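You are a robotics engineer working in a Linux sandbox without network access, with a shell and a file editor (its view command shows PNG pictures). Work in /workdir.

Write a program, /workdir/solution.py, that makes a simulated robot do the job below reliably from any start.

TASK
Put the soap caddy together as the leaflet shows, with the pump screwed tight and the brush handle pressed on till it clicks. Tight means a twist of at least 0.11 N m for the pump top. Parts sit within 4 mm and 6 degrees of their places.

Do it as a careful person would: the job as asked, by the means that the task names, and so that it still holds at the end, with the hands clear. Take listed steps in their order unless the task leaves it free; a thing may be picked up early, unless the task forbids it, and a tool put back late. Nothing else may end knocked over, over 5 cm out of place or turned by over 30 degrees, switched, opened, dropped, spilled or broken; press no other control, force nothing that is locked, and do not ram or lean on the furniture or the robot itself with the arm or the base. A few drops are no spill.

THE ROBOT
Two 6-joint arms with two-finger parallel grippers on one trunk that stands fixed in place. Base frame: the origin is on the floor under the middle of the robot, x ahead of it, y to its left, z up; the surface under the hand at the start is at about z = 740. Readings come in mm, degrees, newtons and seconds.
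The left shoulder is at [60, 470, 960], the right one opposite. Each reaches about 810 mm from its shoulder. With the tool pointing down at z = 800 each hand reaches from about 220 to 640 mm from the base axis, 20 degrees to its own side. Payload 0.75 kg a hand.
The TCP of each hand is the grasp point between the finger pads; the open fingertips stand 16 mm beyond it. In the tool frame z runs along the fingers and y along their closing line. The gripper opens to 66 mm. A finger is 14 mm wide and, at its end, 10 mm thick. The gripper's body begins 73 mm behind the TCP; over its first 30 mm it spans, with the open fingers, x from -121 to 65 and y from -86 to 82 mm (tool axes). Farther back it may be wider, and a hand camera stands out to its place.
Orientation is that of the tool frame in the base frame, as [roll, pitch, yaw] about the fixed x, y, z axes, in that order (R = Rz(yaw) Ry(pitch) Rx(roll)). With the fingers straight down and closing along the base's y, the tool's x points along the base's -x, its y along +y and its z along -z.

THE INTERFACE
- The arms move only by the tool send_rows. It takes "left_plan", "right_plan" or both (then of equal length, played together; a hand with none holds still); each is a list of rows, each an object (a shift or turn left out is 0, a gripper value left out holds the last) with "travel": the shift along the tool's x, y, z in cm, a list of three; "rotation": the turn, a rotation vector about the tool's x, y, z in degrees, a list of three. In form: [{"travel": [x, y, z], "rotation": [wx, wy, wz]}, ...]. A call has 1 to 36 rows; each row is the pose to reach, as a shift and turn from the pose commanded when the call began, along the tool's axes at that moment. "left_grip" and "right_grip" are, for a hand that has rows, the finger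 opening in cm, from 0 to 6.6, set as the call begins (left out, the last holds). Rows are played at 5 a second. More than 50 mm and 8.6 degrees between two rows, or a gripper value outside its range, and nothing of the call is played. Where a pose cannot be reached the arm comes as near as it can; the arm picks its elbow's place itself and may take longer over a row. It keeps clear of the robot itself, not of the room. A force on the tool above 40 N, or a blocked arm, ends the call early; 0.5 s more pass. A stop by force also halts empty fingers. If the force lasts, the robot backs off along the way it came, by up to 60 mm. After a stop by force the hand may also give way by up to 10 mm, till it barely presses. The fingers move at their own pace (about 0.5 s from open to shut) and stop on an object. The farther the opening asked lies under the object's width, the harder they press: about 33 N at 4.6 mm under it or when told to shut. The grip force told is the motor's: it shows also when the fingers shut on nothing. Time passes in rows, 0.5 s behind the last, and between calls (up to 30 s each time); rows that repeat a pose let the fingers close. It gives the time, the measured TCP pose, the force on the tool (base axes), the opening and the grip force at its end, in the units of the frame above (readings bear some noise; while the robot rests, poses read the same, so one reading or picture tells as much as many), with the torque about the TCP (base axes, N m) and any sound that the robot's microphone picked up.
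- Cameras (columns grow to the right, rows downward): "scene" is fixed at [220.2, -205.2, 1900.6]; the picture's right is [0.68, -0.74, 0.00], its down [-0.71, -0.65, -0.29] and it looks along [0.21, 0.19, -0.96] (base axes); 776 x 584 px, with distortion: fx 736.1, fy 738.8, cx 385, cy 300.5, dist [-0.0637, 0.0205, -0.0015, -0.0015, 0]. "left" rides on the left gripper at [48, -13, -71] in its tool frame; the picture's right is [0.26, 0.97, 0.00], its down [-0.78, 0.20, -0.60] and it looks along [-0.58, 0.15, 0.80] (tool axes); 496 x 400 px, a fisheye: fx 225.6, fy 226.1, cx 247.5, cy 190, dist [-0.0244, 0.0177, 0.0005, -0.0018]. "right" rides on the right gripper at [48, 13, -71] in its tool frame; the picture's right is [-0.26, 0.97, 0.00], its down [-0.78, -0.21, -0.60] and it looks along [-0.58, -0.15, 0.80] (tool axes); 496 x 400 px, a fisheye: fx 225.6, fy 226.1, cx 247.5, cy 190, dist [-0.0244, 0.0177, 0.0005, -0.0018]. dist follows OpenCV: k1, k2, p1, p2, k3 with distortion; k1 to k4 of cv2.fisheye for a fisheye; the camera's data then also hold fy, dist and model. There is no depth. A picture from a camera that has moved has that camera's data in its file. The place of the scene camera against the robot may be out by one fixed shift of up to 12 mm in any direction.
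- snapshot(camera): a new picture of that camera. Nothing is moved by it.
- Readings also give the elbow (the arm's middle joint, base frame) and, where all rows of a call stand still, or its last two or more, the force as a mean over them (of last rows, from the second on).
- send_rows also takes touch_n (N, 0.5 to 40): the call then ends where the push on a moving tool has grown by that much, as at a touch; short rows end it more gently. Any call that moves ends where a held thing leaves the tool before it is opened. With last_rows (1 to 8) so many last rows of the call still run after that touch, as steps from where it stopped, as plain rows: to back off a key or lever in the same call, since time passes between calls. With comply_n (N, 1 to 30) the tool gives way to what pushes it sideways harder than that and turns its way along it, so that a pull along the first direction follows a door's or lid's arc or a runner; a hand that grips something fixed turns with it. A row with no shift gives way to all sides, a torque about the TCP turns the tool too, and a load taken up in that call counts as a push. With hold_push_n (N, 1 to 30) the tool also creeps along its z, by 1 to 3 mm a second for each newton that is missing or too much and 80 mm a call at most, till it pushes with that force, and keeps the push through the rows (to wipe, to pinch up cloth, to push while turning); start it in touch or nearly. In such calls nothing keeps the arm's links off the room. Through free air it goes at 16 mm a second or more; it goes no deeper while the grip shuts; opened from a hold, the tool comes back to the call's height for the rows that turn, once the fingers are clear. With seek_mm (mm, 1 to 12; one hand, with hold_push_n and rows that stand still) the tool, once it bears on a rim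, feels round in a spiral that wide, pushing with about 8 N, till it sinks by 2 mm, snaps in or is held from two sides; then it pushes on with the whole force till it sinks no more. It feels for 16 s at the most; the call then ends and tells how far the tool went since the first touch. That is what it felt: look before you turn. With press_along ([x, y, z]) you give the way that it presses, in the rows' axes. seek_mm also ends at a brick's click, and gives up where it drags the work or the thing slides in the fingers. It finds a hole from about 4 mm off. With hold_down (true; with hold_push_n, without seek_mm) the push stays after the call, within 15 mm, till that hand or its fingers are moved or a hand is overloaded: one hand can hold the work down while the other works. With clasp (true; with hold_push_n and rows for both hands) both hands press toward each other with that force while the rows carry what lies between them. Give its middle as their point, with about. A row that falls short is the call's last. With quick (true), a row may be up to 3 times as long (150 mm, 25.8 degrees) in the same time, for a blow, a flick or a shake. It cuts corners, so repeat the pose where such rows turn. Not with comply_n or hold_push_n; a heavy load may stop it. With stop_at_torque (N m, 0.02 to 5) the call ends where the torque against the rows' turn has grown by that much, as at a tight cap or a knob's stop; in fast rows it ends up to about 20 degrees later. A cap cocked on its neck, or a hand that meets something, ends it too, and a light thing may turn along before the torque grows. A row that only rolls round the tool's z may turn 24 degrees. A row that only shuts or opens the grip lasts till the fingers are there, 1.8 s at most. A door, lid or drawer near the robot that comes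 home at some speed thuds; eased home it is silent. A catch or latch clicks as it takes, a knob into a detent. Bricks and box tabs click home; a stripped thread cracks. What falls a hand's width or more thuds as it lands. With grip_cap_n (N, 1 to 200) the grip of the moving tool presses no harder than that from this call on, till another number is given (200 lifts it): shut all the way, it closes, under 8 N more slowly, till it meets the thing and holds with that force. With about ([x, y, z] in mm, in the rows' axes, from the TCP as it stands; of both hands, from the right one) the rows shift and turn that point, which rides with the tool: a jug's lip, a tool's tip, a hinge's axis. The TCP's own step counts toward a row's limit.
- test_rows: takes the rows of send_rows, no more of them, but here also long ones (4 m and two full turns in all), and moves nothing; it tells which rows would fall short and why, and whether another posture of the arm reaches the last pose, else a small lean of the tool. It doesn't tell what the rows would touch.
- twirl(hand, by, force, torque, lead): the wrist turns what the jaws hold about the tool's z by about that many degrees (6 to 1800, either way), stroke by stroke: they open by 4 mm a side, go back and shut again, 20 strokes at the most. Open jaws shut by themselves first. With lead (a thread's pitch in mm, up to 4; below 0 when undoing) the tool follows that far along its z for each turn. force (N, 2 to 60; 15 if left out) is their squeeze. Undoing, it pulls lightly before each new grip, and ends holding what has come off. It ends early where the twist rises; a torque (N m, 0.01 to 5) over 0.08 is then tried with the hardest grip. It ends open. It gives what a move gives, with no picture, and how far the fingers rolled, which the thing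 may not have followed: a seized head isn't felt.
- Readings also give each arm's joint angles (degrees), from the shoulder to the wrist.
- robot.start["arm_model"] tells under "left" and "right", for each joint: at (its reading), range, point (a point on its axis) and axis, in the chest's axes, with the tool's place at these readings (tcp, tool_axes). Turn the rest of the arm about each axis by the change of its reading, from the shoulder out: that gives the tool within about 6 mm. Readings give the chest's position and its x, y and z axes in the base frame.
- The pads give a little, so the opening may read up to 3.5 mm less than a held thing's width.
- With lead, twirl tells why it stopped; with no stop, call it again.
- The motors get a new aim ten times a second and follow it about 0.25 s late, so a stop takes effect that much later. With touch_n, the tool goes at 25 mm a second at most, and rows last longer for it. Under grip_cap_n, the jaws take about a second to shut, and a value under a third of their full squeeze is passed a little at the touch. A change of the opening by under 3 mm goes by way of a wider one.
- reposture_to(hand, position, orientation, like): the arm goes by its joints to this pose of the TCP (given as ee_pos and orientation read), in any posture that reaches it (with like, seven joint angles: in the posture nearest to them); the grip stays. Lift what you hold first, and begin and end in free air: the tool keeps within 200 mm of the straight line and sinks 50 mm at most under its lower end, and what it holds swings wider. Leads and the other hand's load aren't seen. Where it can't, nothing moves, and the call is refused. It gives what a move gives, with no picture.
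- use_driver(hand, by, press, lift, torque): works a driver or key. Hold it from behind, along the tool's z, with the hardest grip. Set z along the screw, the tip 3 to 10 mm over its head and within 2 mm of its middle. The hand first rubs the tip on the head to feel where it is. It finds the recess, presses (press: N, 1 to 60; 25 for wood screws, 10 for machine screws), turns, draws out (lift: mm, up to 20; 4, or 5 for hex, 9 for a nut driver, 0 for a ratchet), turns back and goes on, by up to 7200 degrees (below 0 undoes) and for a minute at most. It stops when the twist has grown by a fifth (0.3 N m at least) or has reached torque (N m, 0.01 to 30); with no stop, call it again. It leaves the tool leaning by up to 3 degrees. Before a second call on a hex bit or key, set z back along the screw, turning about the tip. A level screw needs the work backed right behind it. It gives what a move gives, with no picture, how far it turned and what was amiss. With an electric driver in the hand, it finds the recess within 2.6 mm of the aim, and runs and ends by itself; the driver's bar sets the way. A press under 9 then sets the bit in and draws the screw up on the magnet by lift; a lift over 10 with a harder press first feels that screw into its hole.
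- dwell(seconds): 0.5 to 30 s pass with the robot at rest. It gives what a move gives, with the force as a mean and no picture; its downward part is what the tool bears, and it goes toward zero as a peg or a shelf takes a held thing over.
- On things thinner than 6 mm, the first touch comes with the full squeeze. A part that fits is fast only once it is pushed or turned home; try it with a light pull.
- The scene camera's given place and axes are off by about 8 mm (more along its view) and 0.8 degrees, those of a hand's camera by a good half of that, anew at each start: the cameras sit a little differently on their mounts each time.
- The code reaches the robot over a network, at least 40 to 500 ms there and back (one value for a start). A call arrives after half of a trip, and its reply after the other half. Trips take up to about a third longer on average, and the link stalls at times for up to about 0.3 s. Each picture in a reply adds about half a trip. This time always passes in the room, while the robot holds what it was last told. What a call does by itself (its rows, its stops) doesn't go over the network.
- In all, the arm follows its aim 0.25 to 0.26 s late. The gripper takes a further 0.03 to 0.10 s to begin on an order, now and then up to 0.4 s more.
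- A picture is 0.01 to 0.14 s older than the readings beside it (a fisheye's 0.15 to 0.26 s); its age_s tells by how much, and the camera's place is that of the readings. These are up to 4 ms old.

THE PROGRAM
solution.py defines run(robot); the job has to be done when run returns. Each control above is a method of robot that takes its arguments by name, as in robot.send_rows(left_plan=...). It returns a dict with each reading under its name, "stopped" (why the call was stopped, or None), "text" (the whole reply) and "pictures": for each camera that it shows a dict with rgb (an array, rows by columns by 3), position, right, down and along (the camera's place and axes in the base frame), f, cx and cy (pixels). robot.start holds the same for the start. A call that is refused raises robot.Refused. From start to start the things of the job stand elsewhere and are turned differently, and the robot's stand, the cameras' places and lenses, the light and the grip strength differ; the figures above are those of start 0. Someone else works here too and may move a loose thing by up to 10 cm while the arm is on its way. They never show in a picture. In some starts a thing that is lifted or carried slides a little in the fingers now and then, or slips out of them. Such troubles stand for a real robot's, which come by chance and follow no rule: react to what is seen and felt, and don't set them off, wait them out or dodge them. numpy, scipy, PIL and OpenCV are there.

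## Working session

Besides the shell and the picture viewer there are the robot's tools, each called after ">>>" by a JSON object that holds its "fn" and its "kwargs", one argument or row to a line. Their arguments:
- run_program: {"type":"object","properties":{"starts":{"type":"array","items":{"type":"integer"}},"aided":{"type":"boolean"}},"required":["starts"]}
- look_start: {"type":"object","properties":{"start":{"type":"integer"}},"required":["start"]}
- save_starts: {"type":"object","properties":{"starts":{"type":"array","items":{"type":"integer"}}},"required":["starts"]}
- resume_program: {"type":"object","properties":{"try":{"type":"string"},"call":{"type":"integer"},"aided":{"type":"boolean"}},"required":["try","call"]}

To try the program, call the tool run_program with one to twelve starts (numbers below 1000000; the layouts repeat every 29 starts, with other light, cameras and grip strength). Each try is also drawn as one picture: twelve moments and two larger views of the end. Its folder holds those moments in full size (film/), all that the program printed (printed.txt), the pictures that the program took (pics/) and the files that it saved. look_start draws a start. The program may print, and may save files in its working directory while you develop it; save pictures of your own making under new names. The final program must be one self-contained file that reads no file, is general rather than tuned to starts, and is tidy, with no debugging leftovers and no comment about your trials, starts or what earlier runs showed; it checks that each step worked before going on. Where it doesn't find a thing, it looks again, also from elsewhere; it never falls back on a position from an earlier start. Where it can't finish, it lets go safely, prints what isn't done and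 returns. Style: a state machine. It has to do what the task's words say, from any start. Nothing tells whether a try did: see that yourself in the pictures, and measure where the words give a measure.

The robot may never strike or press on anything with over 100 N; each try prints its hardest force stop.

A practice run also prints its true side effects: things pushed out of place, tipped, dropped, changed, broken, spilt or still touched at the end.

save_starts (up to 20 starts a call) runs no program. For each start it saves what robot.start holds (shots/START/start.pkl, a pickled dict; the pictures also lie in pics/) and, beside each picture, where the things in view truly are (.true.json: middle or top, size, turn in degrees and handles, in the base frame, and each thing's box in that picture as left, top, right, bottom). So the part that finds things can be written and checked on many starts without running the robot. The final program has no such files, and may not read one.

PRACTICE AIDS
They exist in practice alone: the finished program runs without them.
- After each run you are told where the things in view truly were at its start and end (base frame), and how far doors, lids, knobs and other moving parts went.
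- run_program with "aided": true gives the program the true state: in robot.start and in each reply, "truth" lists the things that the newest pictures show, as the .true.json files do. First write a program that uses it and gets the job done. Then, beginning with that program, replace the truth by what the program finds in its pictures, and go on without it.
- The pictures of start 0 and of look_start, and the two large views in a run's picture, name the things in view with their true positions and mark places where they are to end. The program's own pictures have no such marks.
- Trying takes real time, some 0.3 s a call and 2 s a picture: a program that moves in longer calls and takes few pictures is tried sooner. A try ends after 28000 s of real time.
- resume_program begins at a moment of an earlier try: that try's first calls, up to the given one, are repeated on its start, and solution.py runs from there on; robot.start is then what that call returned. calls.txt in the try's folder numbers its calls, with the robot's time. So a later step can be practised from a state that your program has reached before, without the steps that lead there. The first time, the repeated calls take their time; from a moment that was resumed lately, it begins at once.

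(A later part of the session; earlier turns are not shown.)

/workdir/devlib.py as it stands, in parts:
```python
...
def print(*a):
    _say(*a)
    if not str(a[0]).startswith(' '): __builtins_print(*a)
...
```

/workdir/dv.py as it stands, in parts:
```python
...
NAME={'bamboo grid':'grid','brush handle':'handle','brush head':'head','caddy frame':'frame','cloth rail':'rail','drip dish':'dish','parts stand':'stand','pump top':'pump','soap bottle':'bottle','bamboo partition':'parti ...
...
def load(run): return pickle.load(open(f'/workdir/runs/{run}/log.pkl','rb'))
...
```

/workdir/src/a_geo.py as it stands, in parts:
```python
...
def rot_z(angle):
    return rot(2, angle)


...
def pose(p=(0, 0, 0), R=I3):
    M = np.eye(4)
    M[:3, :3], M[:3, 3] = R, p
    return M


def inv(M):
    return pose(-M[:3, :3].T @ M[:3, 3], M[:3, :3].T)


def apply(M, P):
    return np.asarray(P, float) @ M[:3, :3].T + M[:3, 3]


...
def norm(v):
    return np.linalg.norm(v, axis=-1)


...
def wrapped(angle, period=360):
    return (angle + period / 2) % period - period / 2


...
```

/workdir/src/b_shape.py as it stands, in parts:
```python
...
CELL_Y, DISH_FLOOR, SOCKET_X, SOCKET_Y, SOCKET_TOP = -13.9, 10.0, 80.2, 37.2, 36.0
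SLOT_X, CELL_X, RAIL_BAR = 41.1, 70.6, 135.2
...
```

>>> {"fn": "run_program", "kwargs": {
  "starts": [159,160,161,162,163,165,167,169,170,171],
  "aided": true
}}

```text
start 159: the program ran to its end; ended at 1128 s after 519 calls; force stops 0; side effects: none; picture: runs/039_start159/film.png
truly, at the start (base frame, mm): drip dish middle [374.0, -97.0, 758.0], turned -90.0 degrees; bamboo grid middle [566.0, -77.0, 744.0], turned 13.0 degrees; caddy frame middle [603.0, 179.0, 770.0], turned 102.0 degrees; bamboo partition middle [615.0, -186.0, 785.0], turned -85.0 degrees; bamboo partition middle [618.0, -231.0, 785.0], turned -85.0 degrees; soap bottle middle [386.0, -292.0, 795.0], turned 80.0 degrees; brush head middle [475.0, -214.0, 761.0], turned 15.0 degrees; cloth rail middle [450.0, 176.0, 747.0], turned -101.0 degrees; pump top middle [609.0, -359.0, 756.0], turned 119.0 degrees; brush handle middle [309.0, -255.0, 767.0], turned -162.0 degrees; check valve middle [350.0, 317.0, 754.0], turned -90.0 degrees; hose nozzle middle [455.0, 340.0, 762.0], turned -90.0 degrees; teal mailer left inner wall middle [363.0, -506.0, 741.0], turned to 0.0 degrees (shut 90.0, open 0.0); check valve middle [350.0, 365.0, 754.0], turned -90.0 degrees; parts stand middle [619.0, -236.0, 781.0], turned -85.0 degrees; teal mailer left wall top middle [363.0, -540.0, 741.0], turned to 0.0 degrees (shut 90.0, open 0.0)
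truly, at the end (base frame, mm): drip dish middle [373.0, -97.0, 758.0], turned -90.0 degrees; bamboo grid middle [359.0, -97.0, 754.0], turned -90.0 degrees; caddy frame middle [359.0, -98.0, 788.0], turned 90.0 degrees; bamboo partition middle [359.0, -139.0, 795.0], turned 90.0 degrees; bamboo partition middle [358.0, -57.0, 795.0], turned -90.0 degrees; soap bottle middle [359.0, -27.0, 813.0], turned -29.0 degrees; brush head middle [359.0, -167.0, 779.0], turned 75.0 degrees; cloth rail middle [410.0, -97.0, 822.0], turned 90.0 degrees; pump top middle [348.0, -27.0, 847.0], turned -88.0 degrees; brush handle middle [359.0, -167.0, 818.0], turned -130.0 degrees; compression nut middle [360.0, 435.0, 751.0], turned -90.0 degrees; teal mailer left inner wall middle [363.0, -506.0, 741.0], turned to 0.0 degrees (shut 90.0, open 0.0); check valve middle [350.0, 365.0, 754.0], turned -90.0 degrees; teal mailer left wall top middle [363.0, -540.0, 741.0], turned to 0.0 degrees (shut 90.0, open 0.0); teal mailer left front ear middle [274.0, -584.0, 741.0], turned to -0.0 degrees (shut 90.0, open 0.0); teal mailer left outer wall middle [363.0, -575.0, 741.0], turned to -0.0 degrees (shut 90.0, open 0.0)
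truly, parts that move: teal mailer left inner wall turns from 90 (shut) to 0 (open) degrees: 0 at the start, 0 to 0 on the way, 0 at the end; teal mailer left wall top turns from 90 (shut) to 0 (open) degrees: 0 at the start, 0 to 0 on the way, 0 at the end; teal mailer left front ear turns from 90 (shut) to 0 (open) degrees: -0 at the start, -0 to -0 on the way, -0 at the end; teal mailer left outer wall turns from 90 (shut) to 0 (open) degrees: -0 at the start, -0 to -0 on the way, -0 at the end; teal mailer left back ear turns from 90 (shut) to 0 (open) degrees: 0 at the start, 0 to 0 on the way, 0 at the end; teal mailer left lid wing turns from 90 (shut) to 0 (open) degrees: 0 at the start, 0 to 0 on the way, 0 at the end; teal mailer front wall turns from 90 (shut) to 0 (open) degrees: 0 at the start, 0 to 0 on the way, 0 at the end
In insert: the frame catches
In insert: the rail has slid in the fingers
The soap caddy is together.
calls 519 real 2171 {'send_rows': 1257, 'snapshot': 285, 'dwell': 6} 18:37:09 MB 332 cpu 322

start 160: the program ran to its end; ended at 1100 s after 465 calls; force stops 0; side effects: none; picture: runs/039_start160/film.png
truly, at the start (base frame, mm): drip dish middle [319.0, -5.0, 758.0], turned -83.0 degrees; bamboo grid middle [441.0, 7.0, 744.0], turned -92.0 degrees; caddy frame middle [528.0, 283.0, 770.0], turned -102.0 degrees; bamboo partition middle [550.0, -203.0, 785.0], turned -91.0 degrees; bamboo partition middle [549.0, -248.0, 785.0], turned -91.0 degrees; soap bottle middle [342.0, -205.0, 795.0], turned 127.0 degrees; brush head middle [433.0, -252.0, 761.0], turned -18.0 degrees; cloth rail middle [364.0, 229.0, 747.0], turned -104.0 degrees; pump top middle [627.0, -329.0, 757.0], turned 92.0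 degrees; brush handle middle [550.0, -94.0, 767.0], turned -62.0 degrees; parts stand middle [549.0, -253.0, 781.0], turned -91.0 degrees; teal mailer left inner wall middle [313.0, -456.0, 741.0], turned to 0.0 degrees (shut 90.0, open 0.0); teal mailer left wall top middle [313.0, -490.0, 741.0], turned to 0.0 degrees (shut 90.0, open 0.0); teal mailer left outer wall middle [313.0, -525.0, 741.0], turned to -0.0 degrees (shut 90.0, open 0.0); teal mailer left back ear middle [402.0, -534.0, 741.0], turned to 0.0 degrees (shut 90.0, open 0.0); teal mailer left front ear middle [224.0, -534.0, 741.0], turned to -0.0 degrees (shut 90.0, open 0.0)
truly, at the end (base frame, mm): drip dish middle [319.0, -4.0, 758.0], turned -83.0 degrees; bamboo grid middle [305.0, -6.0, 754.0], turned 97.0 degrees; caddy frame middle [305.0, -6.0, 788.0], turned -83.0 degrees; bamboo partition middle [310.0, -46.0, 795.0], turned -83.0 degrees; bamboo partition middle [299.0, 35.0, 795.0], turned -83.0 degrees; soap bottle middle [296.0, 65.0, 813.0], turned -6.0 degrees; brush head middle [314.0, -75.0, 779.0], turned 49.0 degrees; cloth rail middle [356.0, 0.0, 822.0], turned 97.0 degrees; pump top middle [286.0, 63.0, 847.0], turned -80.0 degrees; brush handle middle [314.0, -75.0, 818.0], turned -23.0 degrees; compression nut middle [310.0, 485.0, 751.0], turned -90.0 degrees; check valve middle [300.0, 415.0, 754.0], turned -90.0 degrees; teal mailer left wall top middle [313.0, -490.0, 741.0], turned to 0.0 degrees (shut 90.0, open 0.0); teal mailer left inner wall middle [313.0, -456.0, 741.0], turned to 0.0 degrees (shut 90.0, open 0.0); hose nozzle middle [405.0, 460.0, 762.0], turned -90.0 degrees; teal mailer left outer wall middle [313.0, -525.0, 741.0], turned to -0.0 degrees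 (shut 90.0, open 0.0)
truly, parts that move: teal mailer left inner wall turns from 90 (shut) to 0 (open) degrees: 0 at the start, 0 to 0 on the way, 0 at the end; teal mailer left wall top turns from 90 (shut) to 0 (open) degrees: 0 at the start, 0 to 0 on the way, 0 at the end; teal mailer left outer wall turns from 90 (shut) to 0 (open) degrees: -0 at the start, -0 to -0 on the way, -0 at the end; teal mailer left back ear turns from 90 (shut) to 0 (open) degrees: 0 at the start, 0 to 0 on the way, 0 at the end; teal mailer left front ear turns from 90 (shut) to 0 (open) degrees: -0 at the start, -0 to -0 on the way, -0 at the end; teal mailer left lid wing turns from 90 (shut) to 0 (open) degrees: 0 at the start, 0 to 0 on the way, 0 at the end; teal mailer front wall turns from 90 (shut) to 0 (open) degrees: 0 at the start, 0 to 0 on the way, 0 at the end
The soap caddy is together.
calls 465 real 2061 {'send_rows': 1182, 'snapshot': 286} 18:35:20 MB 332 cpu 294

start 161: the program ran to its end; ended at 1006 s after 453 calls; force stops 0; side effects: none; picture: runs/039_start161/film.png
truly, at the start (base frame, mm): drip dish middle [350.0, 2.0, 758.0], turned -91.0 degrees; bamboo grid middle [533.0, 15.0, 744.0], turned 137.0 degrees; caddy frame middle [512.0, 229.0, 770.0], turned -93.0 degrees; bamboo partition middle [571.0, -153.0, 785.0], turned -87.0 degrees; bamboo partition middle [573.0, -198.0, 785.0], turned -87.0 degrees; soap bottle middle [284.0, -173.0, 795.0], turned -51.0 degrees; brush head middle [395.0, -223.0, 761.0], turned 66.0 degrees; cloth rail middle [345.0, 242.0, 747.0], turned -77.0 degrees; pump top middle [482.0, -80.0, 756.0], turned -100.0 degrees; brush handle middle [337.0, -307.0, 767.0], turned 60.0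 degrees; check valve middle [300.0, 367.0, 754.0], turned -90.0 degrees; hose nozzle middle [405.0, 390.0, 762.0], turned -90.0 degrees; check valve middle [300.0, 415.0, 754.0], turned -90.0 degrees; parts stand middle [574.0, -203.0, 781.0], turned -87.0 degrees; hose nozzle middle [405.0, 460.0, 762.0], turned -90.0 degrees; compression nut middle [310.0, 485.0, 751.0], turned -90.0 degrees
truly, at the end (base frame, mm): drip dish middle [350.0, 2.0, 758.0], turned -91.0 degrees; bamboo grid middle [336.0, 2.0, 754.0], turned 88.0 degrees; caddy frame middle [336.0, 3.0, 788.0], turned -91.0 degrees; bamboo partition middle [335.0, -38.0, 795.0], turned -91.0 degrees; bamboo partition middle [337.0, 44.0, 795.0], turned -92.0 degrees; soap bottle middle [337.0, 73.0, 813.0], turned -130.0 degrees; brush head middle [334.0, -67.0, 779.0], turned 126.0 degrees; cloth rail middle [389.0, 2.0, 822.0], turned -91.0 degrees; pump top middle [327.0, 73.0, 847.0], turned -91.0 degrees; brush handle middle [334.0, -67.0, 818.0], turned 89.0 degrees; compression nut middle [310.0, 485.0, 751.0], turned -90.0 degrees; check valve middle [300.0, 415.0, 754.0], turned -90.0 degrees; teal mailer front wall middle [223.0, -650.0, 741.0], turned to 0.0 degrees (shut 90.0, open 0.0); hose nozzle middle [405.0, 460.0, 762.0], turned -90.0 degrees; check valve middle [300.0, 367.0, 754.0], turned -90.0 degrees; hose nozzle middle [405.0, 390.0, 762.0], turned -90.0 degrees
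truly, parts that move: teal mailer front wall turns from 90 (shut) to 0 (open) degrees: 0 at the start, 0 to 0 on the way, 0 at the end; teal mailer right front ear turns from 90 (shut) to 0 (open) degrees: -0 at the start, -0 to -0 on the way, -0 at the end; teal mailer left front ear turns from 90 (shut) to 0 (open) degrees: -0 at the start, -0 to -0 on the way, -0 at the end; teal mailer right outer wall turns from 90 (shut) to 0 (open) degrees: -0 at the start, -0 to -0 on the way, -0 at the end; teal mailer right wall top turns from 90 (shut) to 0 (open) degrees: 0 at the start, 0 to 0 on the way, 0 at the end; teal mailer left outer wall turns from 90 (shut) to 0 (open) degrees: -0 at the start, -0 to -0 on the way, -0 at the end; teal mailer left wall top turns from 90 (shut) to 0 (open) degrees: 0 at the start, 0 to 0 on the way, 0 at the end; teal mailer left inner wall turns from 90 (shut) to 0 (open) degrees: 0 at the start, 0 to 0 on the way, 0 at the end
The soap caddy is together.
calls 453 real 1858 {'send_rows': 1062, 'snapshot': 227} 18:31:55 MB 329 cpu 269

start 162: the program ran to its end; ended at 1217 s after 476 calls; force stops 0; side effects: none; picture: runs/039_start162/film.png
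truly, at the start (base frame, mm): drip dish middle [368.0, -2.0, 758.0], turned -91.0 degrees; bamboo grid middle [476.0, -18.0, 744.0], turned -87.0 degrees; caddy frame middle [545.0, 246.0, 770.0], turned 100.0 degrees; bamboo partition middle [596.0, 0.0, 785.0], turned -83.0 degrees; bamboo partition middle [602.0, -44.0, 785.0], turned -83.0 degrees; soap bottle middle [300.0, -193.0, 795.0], turned -30.0 degrees; brush head middle [391.0, -226.0, 761.0], turned -103.0 degrees; cloth rail middle [385.0, 296.0, 747.0], turned -97.0 degrees; pump top middle [513.0, 35.0, 756.0], turned 94.0 degrees; brush handle middle [571.0, -160.0, 767.0], turned -85.0 degrees; teal mailer left inner wall middle [363.0, -406.0, 741.0], turned to 0.0 degrees (shut 90.0, open 0.0); check valve middle [350.0, 417.0, 754.0], turned -90.0 degrees; teal mailer left wall top middle [363.0, -440.0, 741.0], turned to 0.0 degrees (shut 90.0, open 0.0); parts stand middle [602.0, -49.0, 781.0], turned -83.0 degrees; hose nozzle middle [455.0, 440.0, 762.0], turned -90.0 degrees; check valve middle [350.0, 465.0, 754.0], turned -90.0 degrees
truly, at the end (base frame, mm): drip dish middle [369.0, -2.0, 758.0], turned -91.0 degrees; bamboo grid middle [355.0, -2.0, 754.0], turned -92.0 degrees; caddy frame middle [355.0, -1.0, 788.0], turned 89.0 degrees; bamboo partition middle [354.0, -42.0, 795.0], turned -91.0 degrees; bamboo partition middle [355.0, 40.0, 795.0], turned -91.0 degrees; soap bottle middle [356.0, 71.0, 813.0], turned 154.0 degrees; brush head middle [352.0, -71.0, 779.0], turned -45.0 degrees; cloth rail middle [405.0, -3.0, 822.0], turned -91.0 degrees; pump top middle [346.0, 71.0, 847.0], turned -89.0 degrees; brush handle middle [352.0, -71.0, 818.0], turned -56.0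 degrees; teal mailer left front ear middle [274.0, -484.0, 741.0], turned to -0.0 degrees (shut 90.0, open 0.0); teal mailer left outer wall middle [363.0, -475.0, 741.0], turned to -0.0 degrees (shut 90.0, open 0.0); teal mailer left wall top middle [363.0, -440.0, 741.0], turned to 0.0 degrees (shut 90.0, open 0.0); teal mailer left inner wall middle [363.0, -406.0, 741.0], turned to 0.0 degrees (shut 90.0, open 0.0); teal mailer front wall middle [273.0, -600.0, 741.0], turned to 0.0 degrees (shut 90.0, open 0.0); teal mailer middle [363.0, -600.0, 741.0], turned -90.0 degrees
truly, parts that move: teal mailer left inner wall turns from 90 (shut) to 0 (open) degrees: 0 at the start, 0 to 0 on the way, 0 at the end; teal mailer left wall top turns from 90 (shut) to 0 (open) degrees: 0 at the start, 0 to 0 on the way, 0 at the end; teal mailer left front ear turns from 90 (shut) to 0 (open) degrees: -0 at the start, -0 to -0 on the way, -0 at the end; teal mailer left outer wall turns from 90 (shut) to 0 (open) degrees: -0 at the start, -0 to -0 on the way, -0 at the end; teal mailer front wall turns from 90 (shut) to 0 (open) degrees: 0 at the start, 0 to 0 on the way, 0 at the end; teal mailer left back ear turns from 90 (shut) to 0 (open) degrees: 0 at the start, 0 to 0 on the way, 0 at the end; teal mailer left lid wing turns from 90 (shut) to 0 (open) degrees: 0 at the start, 0 to 0 on the way, 0 at the end
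The soap caddy is together.
calls 476 real 2151 {'send_rows': 1284, 'snapshot': 295} 18:36:20 MB 329 cpu 284

start 163: the program ran to its end; ended at 990 s after 473 calls; force stops 0; side effects: none; picture: runs/039_start163/film.png
truly, at the start (base frame, mm): drip dish middle [373.0, 1.0, 758.0], turned -81.0 degrees; bamboo grid middle [513.0, -119.0, 744.0], turned -102.0 degrees; caddy frame middle [558.0, 288.0, 770.0], turned 113.0 degrees; bamboo partition middle [620.0, -196.0, 785.0], turned -92.0 degrees; bamboo partition middle [618.0, -241.0, 785.0], turned -92.0 degrees; soap bottle middle [327.0, -198.0, 795.0], turned 109.0 degrees; brush head middle [413.0, -225.0, 761.0], turned -96.0 degrees; cloth rail middle [372.0, 239.0, 747.0], turned -94.0 degrees; pump top middle [549.0, -99.0, 764.0], turned -136.0 degrees; brush handle middle [500.0, -288.0, 767.0], turned -91.0 degrees; parts stand middle [618.0, -246.0, 781.0], turned -92.0 degrees; teal mailer left inner wall middle [363.0, -456.0, 741.0], turned to 0.0 degrees (shut 90.0, open 0.0); teal mailer left wall top middle [363.0, -490.0, 741.0], turned to 0.0 degrees (shut 90.0, open 0.0); teal mailer left outer wall middle [363.0, -525.0, 741.0], turned to -0.0 degrees (shut 90.0, open 0.0); check valve middle [350.0, 367.0, 754.0], turned -90.0 degrees; teal mailer left back ear middle [452.0, -534.0, 741.0], turned to 0.0 degrees (shut 90.0, open 0.0)
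truly, at the end (base frame, mm): drip dish middle [373.0, 1.0, 758.0], turned -81.0 degrees; bamboo grid middle [360.0, -1.0, 754.0], turned -82.0 degrees; caddy frame middle [359.0, -1.0, 788.0], turned 99.0 degrees; bamboo partition middle [365.0, -41.0, 795.0], turned -82.0 degrees; bamboo partition middle [353.0, 40.0, 795.0], turned -81.0 degrees; soap bottle middle [349.0, 70.0, 813.0], turned -60.0 degrees; brush head middle [370.0, -70.0, 779.0], turned -26.0 degrees; cloth rail middle [410.0, 6.0, 822.0], turned -81.0 degrees; pump top middle [338.0, 68.0, 847.0], turned -82.0 degrees; brush handle middle [370.0, -70.0, 818.0], turned -37.0 degrees; compression nut middle [360.0, 485.0, 751.0], turned -90.0 degrees; check valve middle [350.0, 415.0, 754.0], turned -90.0 degrees; teal mailer left front ear middle [274.0, -534.0, 741.0], turned to -0.0 degrees (shut 90.0, open 0.0); teal mailer left inner wall middle [363.0, -456.0, 741.0], turned to 0.0 degrees (shut 90.0, open 0.0); teal mailer left wall top middle [363.0, -490.0, 741.0], turned to 0.0 degrees (shut 90.0, open 0.0); teal mailer left outer wall middle [363.0, -525.0, 741.0], turned to -0.0 degrees (shut 90.0, open 0.0)
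truly, parts that move: teal mailer left inner wall turns from 90 (shut) to 0 (open) degrees: 0 at the start, 0 to 0 on the way, 0 at the end; teal mailer left wall top turns from 90 (shut) to 0 (open) degrees: 0 at the start, 0 to 0 on the way, 0 at the end; teal mailer left outer wall turns from 90 (shut) to 0 (open) degrees: -0 at the start, -0 to -0 on the way, -0 at the end; teal mailer left back ear turns from 90 (shut) to 0 (open) degrees: 0 at the start, 0 to 0 on the way, 0 at the end; teal mailer left front ear turns from 90 (shut) to 0 (open) degrees: -0 at the start, -0 to -0 on the way, -0 at the end; teal mailer front wall turns from 90 (shut) to 0 (open) degrees: 0 at the start, 0 to 0 on the way, 0 at the end; teal mailer left lid wing turns from 90 (shut) to 0 (open) degrees: 0 at the start, 0 to 0 on the way, 0 at the end; teal mailer back wall turns from 90 (shut) to 0 (open) degrees: -0 at the start, -0 to -0 on the way, -0 at the end
The soap caddy is together.
calls 473 real 1826 {'send_rows': 1048, 'snapshot': 253} 18:31:49 MB 332 cpu 260

start 165: the program ran to its end; ended at 1409 s after 567 calls; force stops 0; side effects: none; picture: runs/039_start165/film.png
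truly, at the start (base frame, mm): drip dish middle [422.0, 29.0, 758.0], turned -90.0 degrees; bamboo grid middle [607.0, 46.0, 744.0], turned -105.0 degrees; caddy frame middle [621.0, 346.0, 770.0], turned -110.0 degrees; bamboo partition middle [660.0, -105.0, 785.0], turned -90.0 degrees; bamboo partition middle [660.0, -150.0, 785.0], turned -90.0 degrees; soap bottle middle [384.0, -151.0, 795.0], turned 140.0 degrees; brush head middle [501.0, -248.0, 761.0], turned 49.0 degrees; cloth rail middle [451.0, 271.0, 747.0], turned -101.0 degrees; pump top middle [582.0, -260.0, 756.0], turned -82.0 degrees; brush handle middle [518.0, -120.0, 767.0], turned -8.0 degrees; teal mailer left inner wall middle [413.0, -406.0, 741.0], turned to 0.0 degrees (shut 90.0, open 0.0); teal mailer left wall top middle [413.0, -440.0, 741.0], turned to 0.0 degrees (shut 90.0, open 0.0); parts stand middle [660.0, -155.0, 781.0], turned -90.0 degrees; teal mailer left outer wall middle [413.0, -475.0, 741.0], turned to -0.0 degrees (shut 90.0, open 0.0); teal mailer left front ear middle [324.0, -484.0, 741.0], turned to -0.0 degrees (shut 90.0, open 0.0); teal mailer left back ear middle [502.0, -484.0, 741.0], turned to 0.0 degrees (shut 90.0, open 0.0)
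truly, at the end (base frame, mm): drip dish middle [422.0, 30.0, 758.0], turned -90.0 degrees; bamboo grid middle [408.0, 30.0, 754.0], turned -90.0 degrees; caddy frame middle [407.0, 30.0, 788.0], turned 90.0 degrees; bamboo partition middle [407.0, -10.0, 795.0], turned -90.0 degrees; bamboo partition middle [407.0, 71.0, 795.0], turned -90.0 degrees; soap bottle middle [406.0, 100.0, 813.0], turned -113.0 degrees; brush head middle [409.0, -37.0, 779.0], turned 108.0 degrees; cloth rail middle [457.0, 30.0, 822.0], turned -90.0 degrees; pump top middle [396.0, 99.0, 847.0], turned -89.0 degrees; brush handle middle [409.0, -37.0, 818.0], turned 27.0 degrees; teal mailer left front ear middle [324.0, -484.0, 741.0], turned to -0.0 degrees (shut 90.0, open 0.0); check valve middle [400.0, 465.0, 754.0], turned -90.0 degrees; check valve middle [400.0, 417.0, 754.0], turned -90.0 degrees; compression nut middle [410.0, 535.0, 751.0], turned -90.0 degrees; teal mailer left outer wall middle [413.0, -475.0, 741.0], turned to -0.0 degrees (shut 90.0, open 0.0); teal mailer left wall top middle [413.0, -440.0, 741.0], turned to 0.0 degrees (shut 90.0, open 0.0)
truly, parts that move: teal mailer left inner wall turns from 90 (shut) to 0 (open) degrees: 0 at the start, 0 to 0 on the way, 0 at the end; teal mailer left wall top turns from 90 (shut) to 0 (open) degrees: 0 at the start, 0 to 0 on the way, 0 at the end; teal mailer left outer wall turns from 90 (shut) to 0 (open) degrees: -0 at the start, -0 to -0 on the way, -0 at the end; teal mailer left front ear turns from 90 (shut) to 0 (open) degrees: -0 at the start, -0 to -0 on the way, -0 at the end; teal mailer left back ear turns from 90 (shut) to 0 (open) degrees: 0 at the start, 0 to 0 on the way, 0 at the end;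 teal mailer front wall turns from 90 (shut) to 0 (open) degrees: 0 at the start, 0 to 0 on the way, 0 at the end; teal mailer left lid wing turns from 90 (shut) to 0 (open) degrees: 0 at the start, 0 to 0 on the way, 0 at the end
In insert: the partition 1 catches
The soap caddy is together.
calls 567 real 2423 {'send_rows': 1474, 'snapshot': 309, 'dwell': 3} 18:41:46 MB 337 cpu 339

start 167: the program ran to its end; ended at 1097 s after 492 calls; force stops 0; side effects: none; picture: runs/039_start167/film.png
truly, at the start (base frame, mm): drip dish middle [309.0, -14.0, 758.0], turned -91.0 degrees; bamboo grid middle [490.0, 23.0, 744.0], turned -173.0 degrees; caddy frame middle [551.0, 211.0, 770.0], turned 86.0 degrees; bamboo partition middle [546.0, -160.0, 785.0], turned -68.0 degrees; bamboo partition middle [563.0, -202.0, 785.0], turned -68.0 degrees; soap bottle middle [341.0, -186.0, 795.0], turned -98.0 degrees; brush head middle [334.0, -298.0, 761.0], turned 45.0 degrees; cloth rail middle [373.0, 234.0, 747.0], turned -62.0 degrees; pump top middle [429.0, -32.0, 756.0], turned 46.0 degrees; brush handle middle [473.0, -186.0, 767.0], turned 100.0 degrees; parts stand middle [565.0, -207.0, 781.0], turned -68.0 degrees; teal mailer left inner wall middle [313.0, -456.0, 741.0], turned to 0.0 degrees (shut 90.0, open 0.0); teal mailer left wall top middle [313.0, -490.0, 741.0], turned to 0.0 degrees (shut 90.0, open 0.0); teal mailer left back ear middle [402.0, -534.0, 741.0], turned to 0.0 degrees (shut 90.0, open 0.0); teal mailer left lid wing middle [493.0, -545.0, 741.0], turned to 0.0 degrees (shut 90.0, open 0.0); teal mailer left outer wall middle [313.0, -525.0, 741.0], turned to -0.0 degrees (shut 90.0, open 0.0)
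truly, at the end (base frame, mm): drip dish middle [309.0, -14.0, 758.0], turned -91.0 degrees; bamboo grid middle [295.0, -13.0, 754.0], turned 89.0 degrees; caddy frame middle [295.0, -13.0, 788.0], turned 89.0 degrees; bamboo partition middle [295.0, -54.0, 795.0], turned -91.0 degrees; bamboo partition middle [296.0, 28.0, 795.0], turned -91.0 degrees; soap bottle middle [298.0, 59.0, 813.0], turned 72.0 degrees; brush head middle [295.0, -82.0, 779.0], turned 105.0 degrees; cloth rail middle [345.0, -14.0, 822.0], turned 89.0 degrees; pump top middle [288.0, 59.0, 847.0], turned -90.0 degrees; brush handle middle [295.0, -82.0, 818.0], turned 130.0 degrees; compression nut middle [310.0, 485.0, 751.0], turned -90.0 degrees; check valve middle [300.0, 415.0, 754.0], turned -90.0 degrees; teal mailer left inner wall middle [313.0, -456.0, 741.0], turned to 0.0 degrees (shut 90.0, open 0.0); teal mailer left wall top middle [313.0, -490.0, 741.0], turned to 0.0 degrees (shut 90.0, open 0.0); teal mailer left outer wall middle [313.0, -525.0, 741.0], turned to -0.0 degrees (shut 90.0, open 0.0); hose nozzle middle [405.0, 460.0, 762.0], turned -90.0 degrees
truly, parts that move: teal mailer left inner wall turns from 90 (shut) to 0 (open) degrees: 0 at the start, 0 to 0 on the way, 0 at the end; teal mailer left wall top turns from 90 (shut) to 0 (open) degrees: 0 at the start, 0 to 0 on the way, 0 at the end; teal mailer left back ear turns from 90 (shut) to 0 (open) degrees: 0 at the start, 0 to 0 on the way, 0 at the end; teal mailer left lid wing turns from 90 (shut) to 0 (open) degrees: 0 at the start, 0 to 0 on the way, 0 at the end; teal mailer left outer wall turns from 90 (shut) to 0 (open) degrees: -0 at the start, -0 to -0 on the way, -0 at the end; teal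 mailer left front ear turns from 90 (shut) to 0 (open) degrees: -0 at the start, -0 to -0 on the way, -0 at the end; teal mailer front wall turns from 90 (shut) to 0 (open) degrees: 0 at the start, 0 to 0 on the way, 0 at the end
The soap caddy is together.
calls 492 real 2085 {'send_rows': 1216, 'snapshot': 270} 18:35:14 MB 330 cpu 299

start 169: the program ran to its end; ended at 984 s after 436 calls; force stops 0; side effects: none; picture: runs/039_start169/film.png
truly, at the start (base frame, mm): drip dish middle [354.0, 104.0, 758.0], turned -91.0 degrees; bamboo grid middle [496.0, 113.0, 744.0], turned -90.0 degrees; caddy frame middle [511.0, 363.0, 770.0], turned -64.0 degrees; bamboo partition middle [556.0, -39.0, 785.0], turned -90.0 degrees; bamboo partition middle [555.0, -84.0, 785.0], turned -90.0 degrees; soap bottle middle [330.0, -131.0, 795.0], turned -81.0 degrees; brush head middle [420.0, -100.0, 761.0], turned 133.0 degrees; cloth rail middle [324.0, 354.0, 747.0], turned -90.0 degrees; pump top middle [559.0, -198.0, 756.0], turned -49.0 degrees; brush handle middle [296.0, -202.0, 767.0], turned -22.0 degrees; parts stand middle [555.0, -89.0, 781.0], turned -90.0 degrees; teal mailer left inner wall middle [313.0, -356.0, 741.0], turned to 0.0 degrees (shut 90.0, open 0.0); teal mailer left wall top middle [313.0, -390.0, 741.0], turned to 0.0 degrees (shut 90.0, open 0.0); teal mailer left outer wall middle [313.0, -425.0, 741.0], turned to -0.0 degrees (shut 90.0, open 0.0); teal mailer left back ear middle [402.0, -434.0, 741.0], turned to 0.0 degrees (shut 90.0, open 0.0); teal mailer left front ear middle [224.0, -434.0, 741.0], turned to -0.0 degrees (shut 90.0, open 0.0)
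truly, at the end (base frame, mm): drip dish middle [354.0, 104.0, 758.0], turned -91.0 degrees; bamboo grid middle [340.0, 104.0, 754.0], turned -91.0 degrees; caddy frame middle [341.0, 105.0, 788.0], turned -91.0 degrees; bamboo partition middle [340.0, 63.0, 795.0], turned -91.0 degrees; bamboo partition middle [341.0, 145.0, 795.0], turned -91.0 degrees; soap bottle middle [344.0, 174.0, 813.0], turned -61.0 degrees; cloth rail middle [391.0, 103.0, 822.0], turned -91.0 degrees; pump top middle [333.0, 175.0, 847.0], turned -92.0 degrees; brush handle middle [341.0, 33.0, 818.0], turned 8.0 degrees; teal mailer left outer wall middle [313.0, -425.0, 741.0], turned to -0.0 degrees (shut 90.0, open 0.0); teal mailer left wall top middle [313.0, -390.0, 741.0], turned to 0.0 degrees (shut 90.0, open 0.0); teal mailer middle [313.0, -550.0, 741.0], turned -90.0 degrees; teal mailer left front ear middle [224.0, -434.0, 741.0], turned to -0.0 degrees (shut 90.0, open 0.0); teal mailer left back ear middle [402.0, -434.0, 741.0], turned to 0.0 degrees (shut 90.0, open 0.0); teal mailer left inner wall middle [313.0, -356.0, 741.0], turned to 0.0 degrees (shut 90.0, open 0.0); teal mailer front wall middle [223.0, -550.0, 741.0], turned to 0.0 degrees (shut 90.0, open 0.0)
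truly, parts that move: teal mailer left inner wall turns from 90 (shut) to 0 (open) degrees: 0 at the start, 0 to 0 on the way, 0 at the end; teal mailer left wall top turns from 90 (shut) to 0 (open) degrees: 0 at the start, 0 to 0 on the way, 0 at the end; teal mailer left outer wall turns from 90 (shut) to 0 (open) degrees: -0 at the start, -0 to -0 on the way, -0 at the end; teal mailer left back ear turns from 90 (shut) to 0 (open) degrees: 0 at the start, 0 to 0 on the way, 0 at the end; teal mailer left front ear turns from 90 (shut) to 0 (open) degrees: -0 at the start, -0 to -0 on the way, -0 at the end; teal mailer front wall turns from 90 (shut) to 0 (open) degrees: 0 at the start, 0 to 0 on the way, 0 at the end; teal mailer left lid wing turns from 90 (shut) to 0 (open) degrees: 0 at the start, 0 to 0 on the way, 0 at the end; teal mailer back wall turns from 90 (shut) to 0 (open) degrees: -0 at the start, -0 to -0 on the way, -0 at the end
The soap caddy is together.
calls 436 real 1767 {'send_rows': 1004, 'snapshot': 246} 18:30:25 MB 329 cpu 243

start 170: the program ran to its end; ended at 1023 s after 473 calls; force stops 0; side effects: none; picture: runs/039_start170/film.png
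truly, at the start (base frame, mm): drip dish middle [340.0, 74.0, 758.0], turned -85.0 degrees; bamboo grid middle [475.0, 99.0, 744.0], turned -87.0 degrees; caddy frame middle [514.0, 386.0, 770.0], turned 78.0 degrees; bamboo partition middle [543.0, -69.0, 785.0], turned -78.0 degrees; bamboo partition middle [553.0, -113.0, 785.0], turned -78.0 degrees; soap bottle middle [403.0, -122.0, 795.0], turned -95.0 degrees; brush head middle [280.0, -105.0, 761.0], turned -175.0 degrees; cloth rail middle [347.0, 305.0, 747.0], turned -90.0 degrees; pump top middle [527.0, 76.0, 752.0], turned -87.0 degrees; brush handle middle [404.0, -196.0, 767.0], turned -59.0 degrees; hose nozzle middle [405.0, 490.0, 762.0], turned -90.0 degrees; check valve middle [300.0, 467.0, 754.0], turned -90.0 degrees; parts stand middle [554.0, -117.0, 781.0], turned -78.0 degrees; check valve middle [300.0, 515.0, 754.0], turned -90.0 degrees; teal mailer left inner wall middle [313.0, -356.0, 741.0], turned to 0.0 degrees (shut 90.0, open 0.0); hose nozzle middle [405.0, 560.0, 762.0], turned -90.0 degrees
truly, at the end (base frame, mm): drip dish middle [340.0, 74.0, 758.0], turned -85.0 degrees; bamboo grid middle [326.0, 72.0, 754.0], turned -85.0 degrees; caddy frame middle [325.0, 74.0, 788.0], turned -85.0 degrees; bamboo partition middle [322.0, 114.0, 795.0], turned -85.0 degrees; bamboo partition middle [330.0, 33.0, 795.0], turned -85.0 degrees; soap bottle middle [319.0, 142.0, 813.0], turned 179.0 degrees; brush head middle [331.0, 5.0, 779.0], turned -139.0 degrees; cloth rail middle [377.0, 78.0, 822.0], turned -85.0 degrees; pump top middle [309.0, 141.0, 847.0], turned -82.0 degrees; brush handle middle [331.0, 5.0, 818.0], turned -22.0 degrees; check valve middle [300.0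, 467.0, 754.0], turned -90.0 degrees; check valve middle [300.0, 515.0, 754.0], turned -90.0 degrees; teal mailer left outer wall middle [313.0, -425.0, 741.0], turned to -0.0 degrees (shut 90.0, open 0.0); hose nozzle middle [405.0, 490.0, 762.0], turned -90.0 degrees; teal mailer left wall top middle [313.0, -390.0, 741.0], turned to 0.0 degrees (shut 90.0, open 0.0); teal mailer middle [313.0, -550.0, 741.0], turned -90.0 degrees
truly, parts that move: teal mailer left inner wall turns from 90 (shut) to 0 (open) degrees: 0 at the start, 0 to 0 on the way, 0 at the end; teal mailer left outer wall turns from 90 (shut) to 0 (open) degrees: -0 at the start, -0 to -0 on the way, -0 at the end; teal mailer left wall top turns from 90 (shut) to 0 (open) degrees: 0 at the start, 0 to 0 on the way, 0 at the end; teal mailer left front ear turns from 90 (shut) to 0 (open) degrees: -0 at the start, -0 to -0 on the way, -0 at the end; teal mailer front wall turns from 90 (shut) to 0 (open) degrees: 0 at the start, 0 to 0 on the way, 0 at the end; teal mailer left back ear turns from 90 (shut) to 0 (open) degrees: 0 at the start, 0 to 0 on the way, 0 at the end; teal mailer left lid wing turns from 90 (shut) to 0 (open) degrees: 0 at the start, 0 to 0 on the way, 0 at the end
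The soap caddy is together.
calls 473 real 1946 {'send_rows': 1123, 'snapshot': 236} 18:32:55 MB 330 cpu 290

start 171: the program ran to its end; ended at 1214 s after 495 calls; force stops 0; side effects: none; picture: runs/039_start171/film.png
truly, at the start (base frame, mm): drip dish middle [330.0, 98.0, 758.0], turned -85.0 degrees; bamboo grid middle [528.0, 112.0, 744.0], turned 19.0 degrees; caddy frame middle [523.0, 352.0, 770.0], turned 56.0 degrees; bamboo partition middle [555.0, -27.0, 785.0], turned -79.0 degrees; bamboo partition middle [563.0, -71.0, 785.0], turned -79.0 degrees; soap bottle middle [349.0, -130.0, 795.0], turned 33.0 degrees; brush head middle [435.0, -77.0, 761.0], turned 155.0 degrees; cloth rail middle [338.0, 342.0, 747.0], turned -87.0 degrees; pump top middle [497.0, 174.0, 752.0], turned -9.0 degrees; brush handle middle [304.0, -213.0, 767.0], turned -40.0 degrees; check valve middle [300.0, 467.0, 754.0], turned -90.0 degrees; hose nozzle middle [405.0, 490.0, 762.0], turned -90.0 degrees; check valve middle [300.0, 515.0, 754.0], turned -90.0 degrees; parts stand middle [564.0, -76.0, 781.0], turned -79.0 degrees; hose nozzle middle [405.0, 560.0, 762.0], turned -90.0 degrees; compression nut middle [310.0, 585.0, 751.0], turned -90.0 degrees
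truly, at the end (base frame, mm): drip dish middle [331.0, 98.0, 758.0], turned -85.0 degrees; bamboo grid middle [317.0, 97.0, 754.0], turned 94.0 degrees; caddy frame middle [316.0, 98.0, 788.0], turned -85.0 degrees; bamboo partition middle [313.0, 139.0, 795.0], turned 95.0 degrees; bamboo partition middle [319.0, 58.0, 795.0], turned -85.0 degrees; soap bottle middle [311.0, 169.0, 813.0], turned 167.0 degrees; brush head middle [321.0, 28.0, 779.0], turned -154.0 degrees; cloth rail middle [367.0, 101.0, 822.0], turned 95.0 degrees; pump top middle [300.0, 168.0, 847.0], turned -84.0 degrees; brush handle middle [321.0, 28.0, 818.0], turned -2.0 degrees; check valve middle [300.0, 467.0, 754.0], turned -90.0 degrees; check valve middle [300.0, 515.0, 754.0], turned -90.0 degrees; hose nozzle middle [405.0, 490.0, 762.0], turned -90.0 degrees; teal mailer left outer wall middle [313.0, -425.0, 741.0], turned to -0.0 degrees (shut 90.0, open 0.0); teal mailer left front ear middle [224.0, -434.0, 741.0], turned to -0.0 degrees (shut 90.0, open 0.0); teal mailer left wall top middle [313.0, -390.0, 741.0], turned to 0.0 degrees (shut 90.0, open 0.0)
truly, parts that move: teal mailer left outer wall turns from 90 (shut) to 0 (open) degrees: -0 at the start, -0 to -0 on the way, -0 at the end; teal mailer left wall top turns from 90 (shut) to 0 (open) degrees: 0 at the start, 0 to 0 on the way, 0 at the end; teal mailer left front ear turns from 90 (shut) to 0 (open) degrees: -0 at the start, -0 to -0 on the way, -0 at the end; teal mailer front wall turns from 90 (shut) to 0 (open) degrees: 0 at the start, 0 to 0 on the way, 0 at the end; teal mailer left back ear turns from 90 (shut) to 0 (open) degrees: 0 at the start, 0 to 0 on the way, 0 at the end; teal mailer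 left inner wall turns from 90 (shut) to 0 (open) degrees: 0 at the start, 0 to 0 on the way, 0 at the end
In insert: the partition 2 catches
The soap caddy is together.
calls 495 real 2258 {'send_rows': 1336, 'snapshot': 306, 'dwell': 2} 18:38:04 MB 333 cpu 331
```

```bash
cd /workdir; export OMP_NUM_THREADS=1 OPENBLAS_NUM_THREADS=1; ls runs/039_start165; cat > chk.py <<'E'
# chk.py runprefix : end offsets against the dish, from the last truth in the log
from dv import *
import glob
for d in sorted(glob.glob('/workdir/runs/'+sys.argv[1]+'*')):
    R=d.split('/')[-1]; L=load(R)['log']; T={}
    for e in L:
        parts=[t for t in (e['r'] or {}).get('truth',[]) if t['name'] in NAME and 'centre' in t]
        for t in parts:
            if NAME[t['name']]!='partition': T[NAME[t['name']]]=t
    if 'dish' not in T: continue
    D=pose(np.array(T['dish']['centre']),rot_z(T['dish']['yaw'])); s=''
    for n,xy in dict(grid=(0,CELL_Y),frame=(0,CELL_Y),bottle=(-CELL_X,CELL_Y),head=(CELL_X,CELL_Y),handle=(CELL_X,CELL_Y),rail=(0,SOCKET_Y)).items():
        o=apply(inv(D),np.array(T[n]['centre'],float))[:2]-xy; s+=f' {n} {o.round(1)} {norm(o):.1f}'
    print(R,s,'pump',T['pump']['centre'][2],wrapped(T['pump']['yaw']-T['dish']['yaw']))
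E
python chk.py 039; for s in 165 167 169; do echo; echo $s; grep -E 'centre|face|inspect|placed (bottle|head|handle)' -A0 runs/039_start$s/trace.txt | cut -c1-420; done
```

```text
calls.txt
ck
film
film.png
first_view.pkl
log.pkl
pics
printed.txt
solution.py
trace.txt
039_start159  grid [ 0.  -0.1] 0.1 frame [ 1.  -0.1] 1.0 bottle [ 0.6 -0.1] 0.6 head [-0.6 -0.1] 0.6 handle [-0.6 -0.1] 0.6 rail [ 0.  -0.2] 0.2 pump 847.0 2.0
039_start160  grid [ 0.3 -0.2] 0.4 frame [ 0.3 -0.2] 0.4 bottle [-0.7 -0.5] 0.9 head [-0.7  0.3] 0.8 handle [-0.7  0.3] 0.8 rail [0.5 0. ] 0.5 pump 847.0 3.0
039_start161  grid [ 0.2 -0.1] 0.3 frame [-0.8 -0.1] 0.8 bottle [-0.2 -0.3] 0.4 head [-1.3 -0.9] 1.6 handle [-1.3 -0.9] 1.6 rail [-0.7  1.8] 1.9 pump 847.0 0.0
039_start162  grid [ 0.2 -0.1] 0.3 frame [-0.8 -0.1] 0.8 bottle [-2.2 -0.4] 2.2 head [-1.3 -1.9] 2.3 handle [-1.3 -1.9] 2.3 rail [ 0.4 -1.2] 1.2 pump 847.0 2.0
039_start163  grid [-0.1  0.7] 0.7 frame [-0.2 -0.2] 0.3 bottle [-1.3  1. ] 1.6 head [-0.9 -0.2] 1.0 handle [-0.9 -0.2] 1.0 rail [0.8 0.1] 0.9 pump 847.0 -1.0
039_start165  grid [ 0.  -0.1] 0.1 frame [ 0.  -1.1] 1.1 bottle [ 0.6 -2.1] 2.2 head [-3.6  0.9] 3.7 handle [-3.6  0.9] 3.7 rail [ 0.  -2.2] 2.2 pump 847.0 1.0
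039_start167  grid [-0.8 -0.1] 0.8 frame [-0.8 -0.1] 0.8 bottle [-2.2  1.6] 2.7 head [-2.4  1.1] 2.6 handle [-2.4  1.1] 2.6 rail [-0.6 -1.2] 1.4 pump 847.0 1.0
039_start169  grid [ 0.2 -0.1] 0.3 frame [-0.8  0.9] 1.2 bottle [0.8 2.7] 2.8 head [0.6 2.1] 2.2 handle [0.6 2.1] 2.2 rail [ 0.4 -0.2] 0.4 pump 847.0 -1.0
039_start170  grid [ 0.8 -0.2] 0.8 frame [-1.3 -1. ] 1.7 bottle [ 1.  -1.1] 1.5 head [-2.6 -1.1] 2.9 handle [-2.6 -1.1] 2.9 rail [-0.8  0. ] 0.8 pump 847.0 3.0
039_start171  grid [-0.2 -0.1] 0.3 frame [-1.3 -1. ] 1.7 bottle [-1.9  0.2] 1.9 head [-1.7 -2.2] 2.8 handle [-1.7 -2.2] 2.8 rail [ 0.1 -1.1] 1.1 pump 847.0 1.0

165
  placed bottle [-0.1  1.3  0.9 -0.1  0.4  0. ]
--
437 face pump t=1075 real=1865
  face 69.26282371943734 [ 0.9 -0.5 -0. ]
--
  face 0.6219844040516165 [ 1.6  0.8 -0. ]
--
  placed head [-2.3  0.3  1.7 -0.7 -0.8 -0. ]
--
513 centre handle t=1260 real=2200
--
  centre [-0.6 -0.8  0. ] [-0.9  1.  -7.7 -0.5 -0.1 -0. ]
--
  placed handle [ 0.9  0.1  3.6  0.3 -0.4  0. ]
--
560 inspect rail t=1362 real=2375
--
  inspect 1.0188791793354 [ 1.6  1.3 -0. ] {'grid': array([ 0.4, -1.1, -0.2,  0.2, -0.1, -0.2]), 'frame': array([-1. , -0.7, -0.4, -0.2, -0.1,  0.1]), 'partition 1': array([ 0.1, -0.2, -0.1, -0.3,  0.2, -0.2]), 'partition 2': array([ 0.1, -0.3,  0.2,  0.2,  0.2, -0. ]), 'bottle': array([ 1.3, -1. ,  0.4, -0.5, -0. , -0. ]), 'pump': array([-0.1, -0. , -8.8,  0.2,  0.4, -0. ]), 'head': array([-2.1,  1.3, -0.2, -0. ,  0

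167
  placed bottle [-0.5  1.3  0.7 -0.2  1.3  0. ]
--
343 face pump t=762 real=1406
  face 263.57536491365977 [ 3.5 -2.2 -0. ]
--
  face 0.45751816363942055 [-1.7 -0.4 -0. ]
--
  placed head [-1.1  0.4 -0.4 -0.1 -0.8  0. ]
--
413 centre handle t=913 real=1697
--
  centre [-0.5 -1.2 -0. ] [-1.1  0.8  2.2 -0.3  0.2 -0. ]
--
  centre [ 1.7 -1.6 -0. ] [-1.1 -1.1  3.  -0.6  0.4 -0. ]
--
  centre [-0.1 -0.8 -0. ] [-0.2  0.6  4.  -0.5  0.6 -0. ]
--
  placed handle [-1.2  0.   3.9  1.  -0.4  0. ]
--
484 inspect rail t=1059 real=2037
--
  inspect 0.0014408393907814343 [-0.9 -0.3 -0. ] {'grid': array([-0.6,  0.5, -0.1,  0. , -0.1, -0. ]), 'frame': array([-0.3,  1.1, -0.2, -0.1,  0.1,  0.3]), 'partition 1': array([-0.4,  0.1,  0.2,  0.5, -0.1, -0. ]), 'partition 2': array([ 0.2, -0.5,  0.2,  0.1, -0.5, -0.1]), 'bottle': array([-0.6,  1. ,  0.4, -0.1, -0.2,  0. ]), 'pump': array([-0.1, -0.5, -9. ,  0. , -0.2, -0. ]), 'head': array([-1.4,  0.6,  0.5,  0

169
  placed bottle [-2.  -1.3  1.5  0.2  0.9  0. ]
--
314 face pump t=694 real=1244
  face 173.34002444860744 [-1.3 -2.  -0. ]
--
  face -0.8997263823291632 [-1.6 -0.2 -0. ]
--
  placed head [-0.4 -0.3 -0.1 -0.3 -0.7  0. ]
--
382 centre handle t=854 real=1488
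--
  centre [ 1.4 -0.7 -0. ] [-0.5 -1.   1.7 -0.3  0.2 -0. ]
--
  centre [-0.7  0.4 -0. ] [ 0.6  1.   2.7 -0.3  0.2 -0. ]
--
  placed handle [ 0.8 -0.2  2.8 -0.  -0.1 -0. ]
--
431 inspect rail t=944 real=1701
--
  inspect -1.1907127532663253 [-1.7  1.4 -0. ] {'grid': array([ 1. ,  0.1, -0.2,  0.3,  0. ,  0.1]), 'frame': array([ 0.3,  0.7, -0.7,  0.2, -0. , -0. ]), 'partition 1': array([ 0.2, -0.2,  0.2, -0.4,  0.1,  0.1]), 'partition 2': array([ 0.2, -0.4,  0.3,  0. , -0.1, -0.2]), 'bottle': array([-0.1,  1.4,  0.9,  0.3, -1.1, -0. ]), 'pump': array([ 0.3,  0.5, -9. ,  0.4, -0.2, -0. ]), 'head': array([ 1.4,  1.3,  0.4, -0. 
```

```bash
cd /workdir; sed -n 300,325p src/h_job.py; grep -n "30.1" src/*.py; python - <<'E'
import json,glob
for f in sorted(glob.glob('/workdir/shots/0/pics/000_scene.true.json')):
    d=json.load(open(f)); print(d.keys())
    for t in d['things']:
        if 'brush' in t['name']: print(t)
E
```

```text
        """Slides the part over the table under the fingertips."""
        rig, world, name, hand = self.rig, self.world, self.name, self.hand
        start, end = world.where(hand), self.over(self.leg.place.seat, 0)
        rig.press(hand, shifted(start, -UP), DRAG_PUSH, FINGERTIP)
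        rig.line(hand, end, 6, touching=True, pushes=DRAG_PUSH)
        world.put(name, self.leg.place.seat, None, [15, 15, 0.2, 0.2, 0.2, 8])
        rig.withdraw(hand, self.leg.grip.opening)
        return self.check

    def lift(self):
        """Lifts the part clear and looks how it hangs in the fingers."""
        rig, world, name, hand = self.rig, self.world, self.name, self.hand
        if self.origin is not None:
            rig.line(hand, shifted(world.where(hand), self.planner.rise(name) * UP), 8)
        self.look_at_load(hand)
        if world.held(hand) != name:
            return self.choose
        grip = self.held_grip()
        print("  slid", between(inv(self.leg.grip.tool), inv(grip.tool)), "sunk", sunk(name, grip), sunk(name, self.leg.grip))  # DEV
        if self.origin is not None and sunk(name, grip) < min(8, sunk(name, self.leg.grip) - 4):
            print(f"The {name} has slid to the fingertips.")
            return self.put_back
        return self.choose if self.has_slid() else self.carry

    def put_back(self):
        self.rig.line(self.hand, self.over(self.origin, 0), 6, touching=True)
src/b_shape.py:221:    s.turned(WOOD, [(23.85, 21), (23.85, 30.1)])
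src/b_shape.py:222:    s.turned(STEEL, [(4.6, 30.1), (4.6, 42)])
src/b_shape.py:223:    for r, z in ((23.85, 21), (23.85, 30.1), (4.6, 42)):
src/f_plan.py:88:          "handle": Place("head", pose((0, 0, 30.1)), (12,), ROUND, 0.3, 25),
dict_keys(['time_s', 'things'])
{'name': 'brush head', 'centre': [456.0, -175.0, 761.0], 'size': [48.0, 48.0, 42.0], 'yaw': -98.0, 'tilt': 0, 'foot_top_z': [740.0, 782.0], 'box': [465, 368, 496, 400]}
{'name': 'brush handle', 'centre': [609.0, -85.0, 767.0], 'size': [40.0, 40.0, 55.0], 'yaw': 125.0, 'tilt': 0, 'foot_top_z': [740.0, 795.0], 'box': [487, 261, 512, 289]}
```

```bash
cd /workdir; export OMP_NUM_THREADS=1 OPENBLAS_NUM_THREADS=1; python - <<'E'
from dv import *
for R in ['039_start165','039_start160']:
    L=load(R)['log']; last=None
    for e in L:
        r=e['r'] or {}
        T={t['name']:t for t in r.get('truth',[])}
        if 'brush handle' in T and T['brush handle']['centre'][2]>800 and T['brush handle']['centre'][2]<835:
            h=T['brush handle']; k=T.get('brush head',{})
            cur=(h['centre'],h['foot_top_z'],h['tilt'],k.get('centre'),k.get('foot_top_z'),r.get('heard'))
            if cur!=last: print(e['n'],e['name'],*cur)
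            last=cur
E
```

```text
498 send_rows [518.0, -120.0, 803.0] [775.0, 831.0] 0 [407.0, -38.0, 779.0] [758.0, 800.0] None
499 snapshot [519.0, -119.0, 803.0] [776.0, 831.0] 0 [407.0, -38.0, 779.0] [758.0, 800.0] None
505 send_rows [407.0, -38.0, 833.0] [805.0, 861.0] 1 [407.0, -38.0, 779.0] [758.0, 800.0] None
506 snapshot [407.0, -38.0, 833.0] [805.0, 860.0] 1 [407.0, -38.0, 779.0] [758.0, 800.0] None
508 send_rows [406.0, -37.0, 831.0] [804.0, 859.0] 1 [407.0, -38.0, 779.0] [758.0, 800.0] None
509 send_rows [406.0, -38.0, 831.0] [803.0, 859.0] 1 [407.0, -38.0, 779.0] [758.0, 800.0] None
510 send_rows [407.0, -37.0, 833.0] [805.0, 861.0] 1 [407.0, -38.0, 779.0] [758.0, 800.0] None
511 send_rows [407.0, -37.0, 830.0] [802.0, 857.0] 1 [407.0, -38.0, 779.0] [758.0, 800.0] None
512 send_rows [408.0, -36.0, 817.0] [790.0, 845.0] 1 [408.0, -37.0, 779.0] [758.0, 800.0] snap
513 send_rows [408.0, -38.0, 817.0] [789.0, 845.0] 1 [408.0, -37.0, 779.0] [757.0, 800.0] None
514 send_rows [408.0, -37.0, 818.0] [790.0, 845.0] 0 [408.0, -37.0, 779.0] [758.0, 800.0] None
518 send_rows [409.0, -37.0, 819.0] [791.0, 846.0] 0 [409.0, -37.0, 780.0] [759.0, 801.0] None
519 send_rows [409.0, -37.0, 818.0] [790.0, 845.0] 0 [409.0, -37.0, 779.0] [758.0, 800.0] None
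396 send_rows [550.0, -93.0, 802.0] [774.0, 829.0] 0 [314.0, -76.0, 779.0] [758.0, 800.0] None
403 send_rows [315.0, -75.0, 834.0] [806.0, 862.0] 1 [314.0, -76.0, 779.0] [758.0, 800.0] None
406 send_rows [315.0, -75.0, 831.0] [803.0, 859.0] 1 [314.0, -76.0, 779.0] [758.0, 800.0] None
407 send_rows [314.0, -75.0, 831.0] [803.0, 859.0] 1 [314.0, -76.0, 779.0] [758.0, 800.0] None
408 send_rows [314.0, -75.0, 818.0] [790.0, 846.0] 1 [314.0, -75.0, 779.0] [758.0, 801.0] snap
409 send_rows [314.0, -75.0, 817.0] [789.0, 845.0] 1 [314.0, -75.0, 779.0] [757.0, 800.0] None
410 send_rows [314.0, -75.0, 818.0] [790.0, 845.0] 0 [314.0, -75.0, 779.0] [758.0, 800.0] None
413 send_rows [313.0, -74.0, 819.0] [791.0, 846.0] 0 [313.0, -75.0, 780.0] [759.0, 801.0] None
414 send_rows [313.0, -75.0, 818.0] [790.0, 845.0] 0 [313.0, -75.0, 779.0] [758.0, 800.0] None
415 send_rows [314.0, -74.0, 818.0] [790.0, 845.0] 0 [314.0, -75.0, 779.0] [758.0, 800.0] None
418 send_rows [314.0, -74.0, 818.0] [790.0, 846.0] 0 [314.0, -75.0, 779.0] [758.0, 801.0] None
420 send_rows [314.0, -75.0, 818.0] [790.0, 845.0] 0 [314.0, -75.0, 779.0] [758.0, 800.0] None
```

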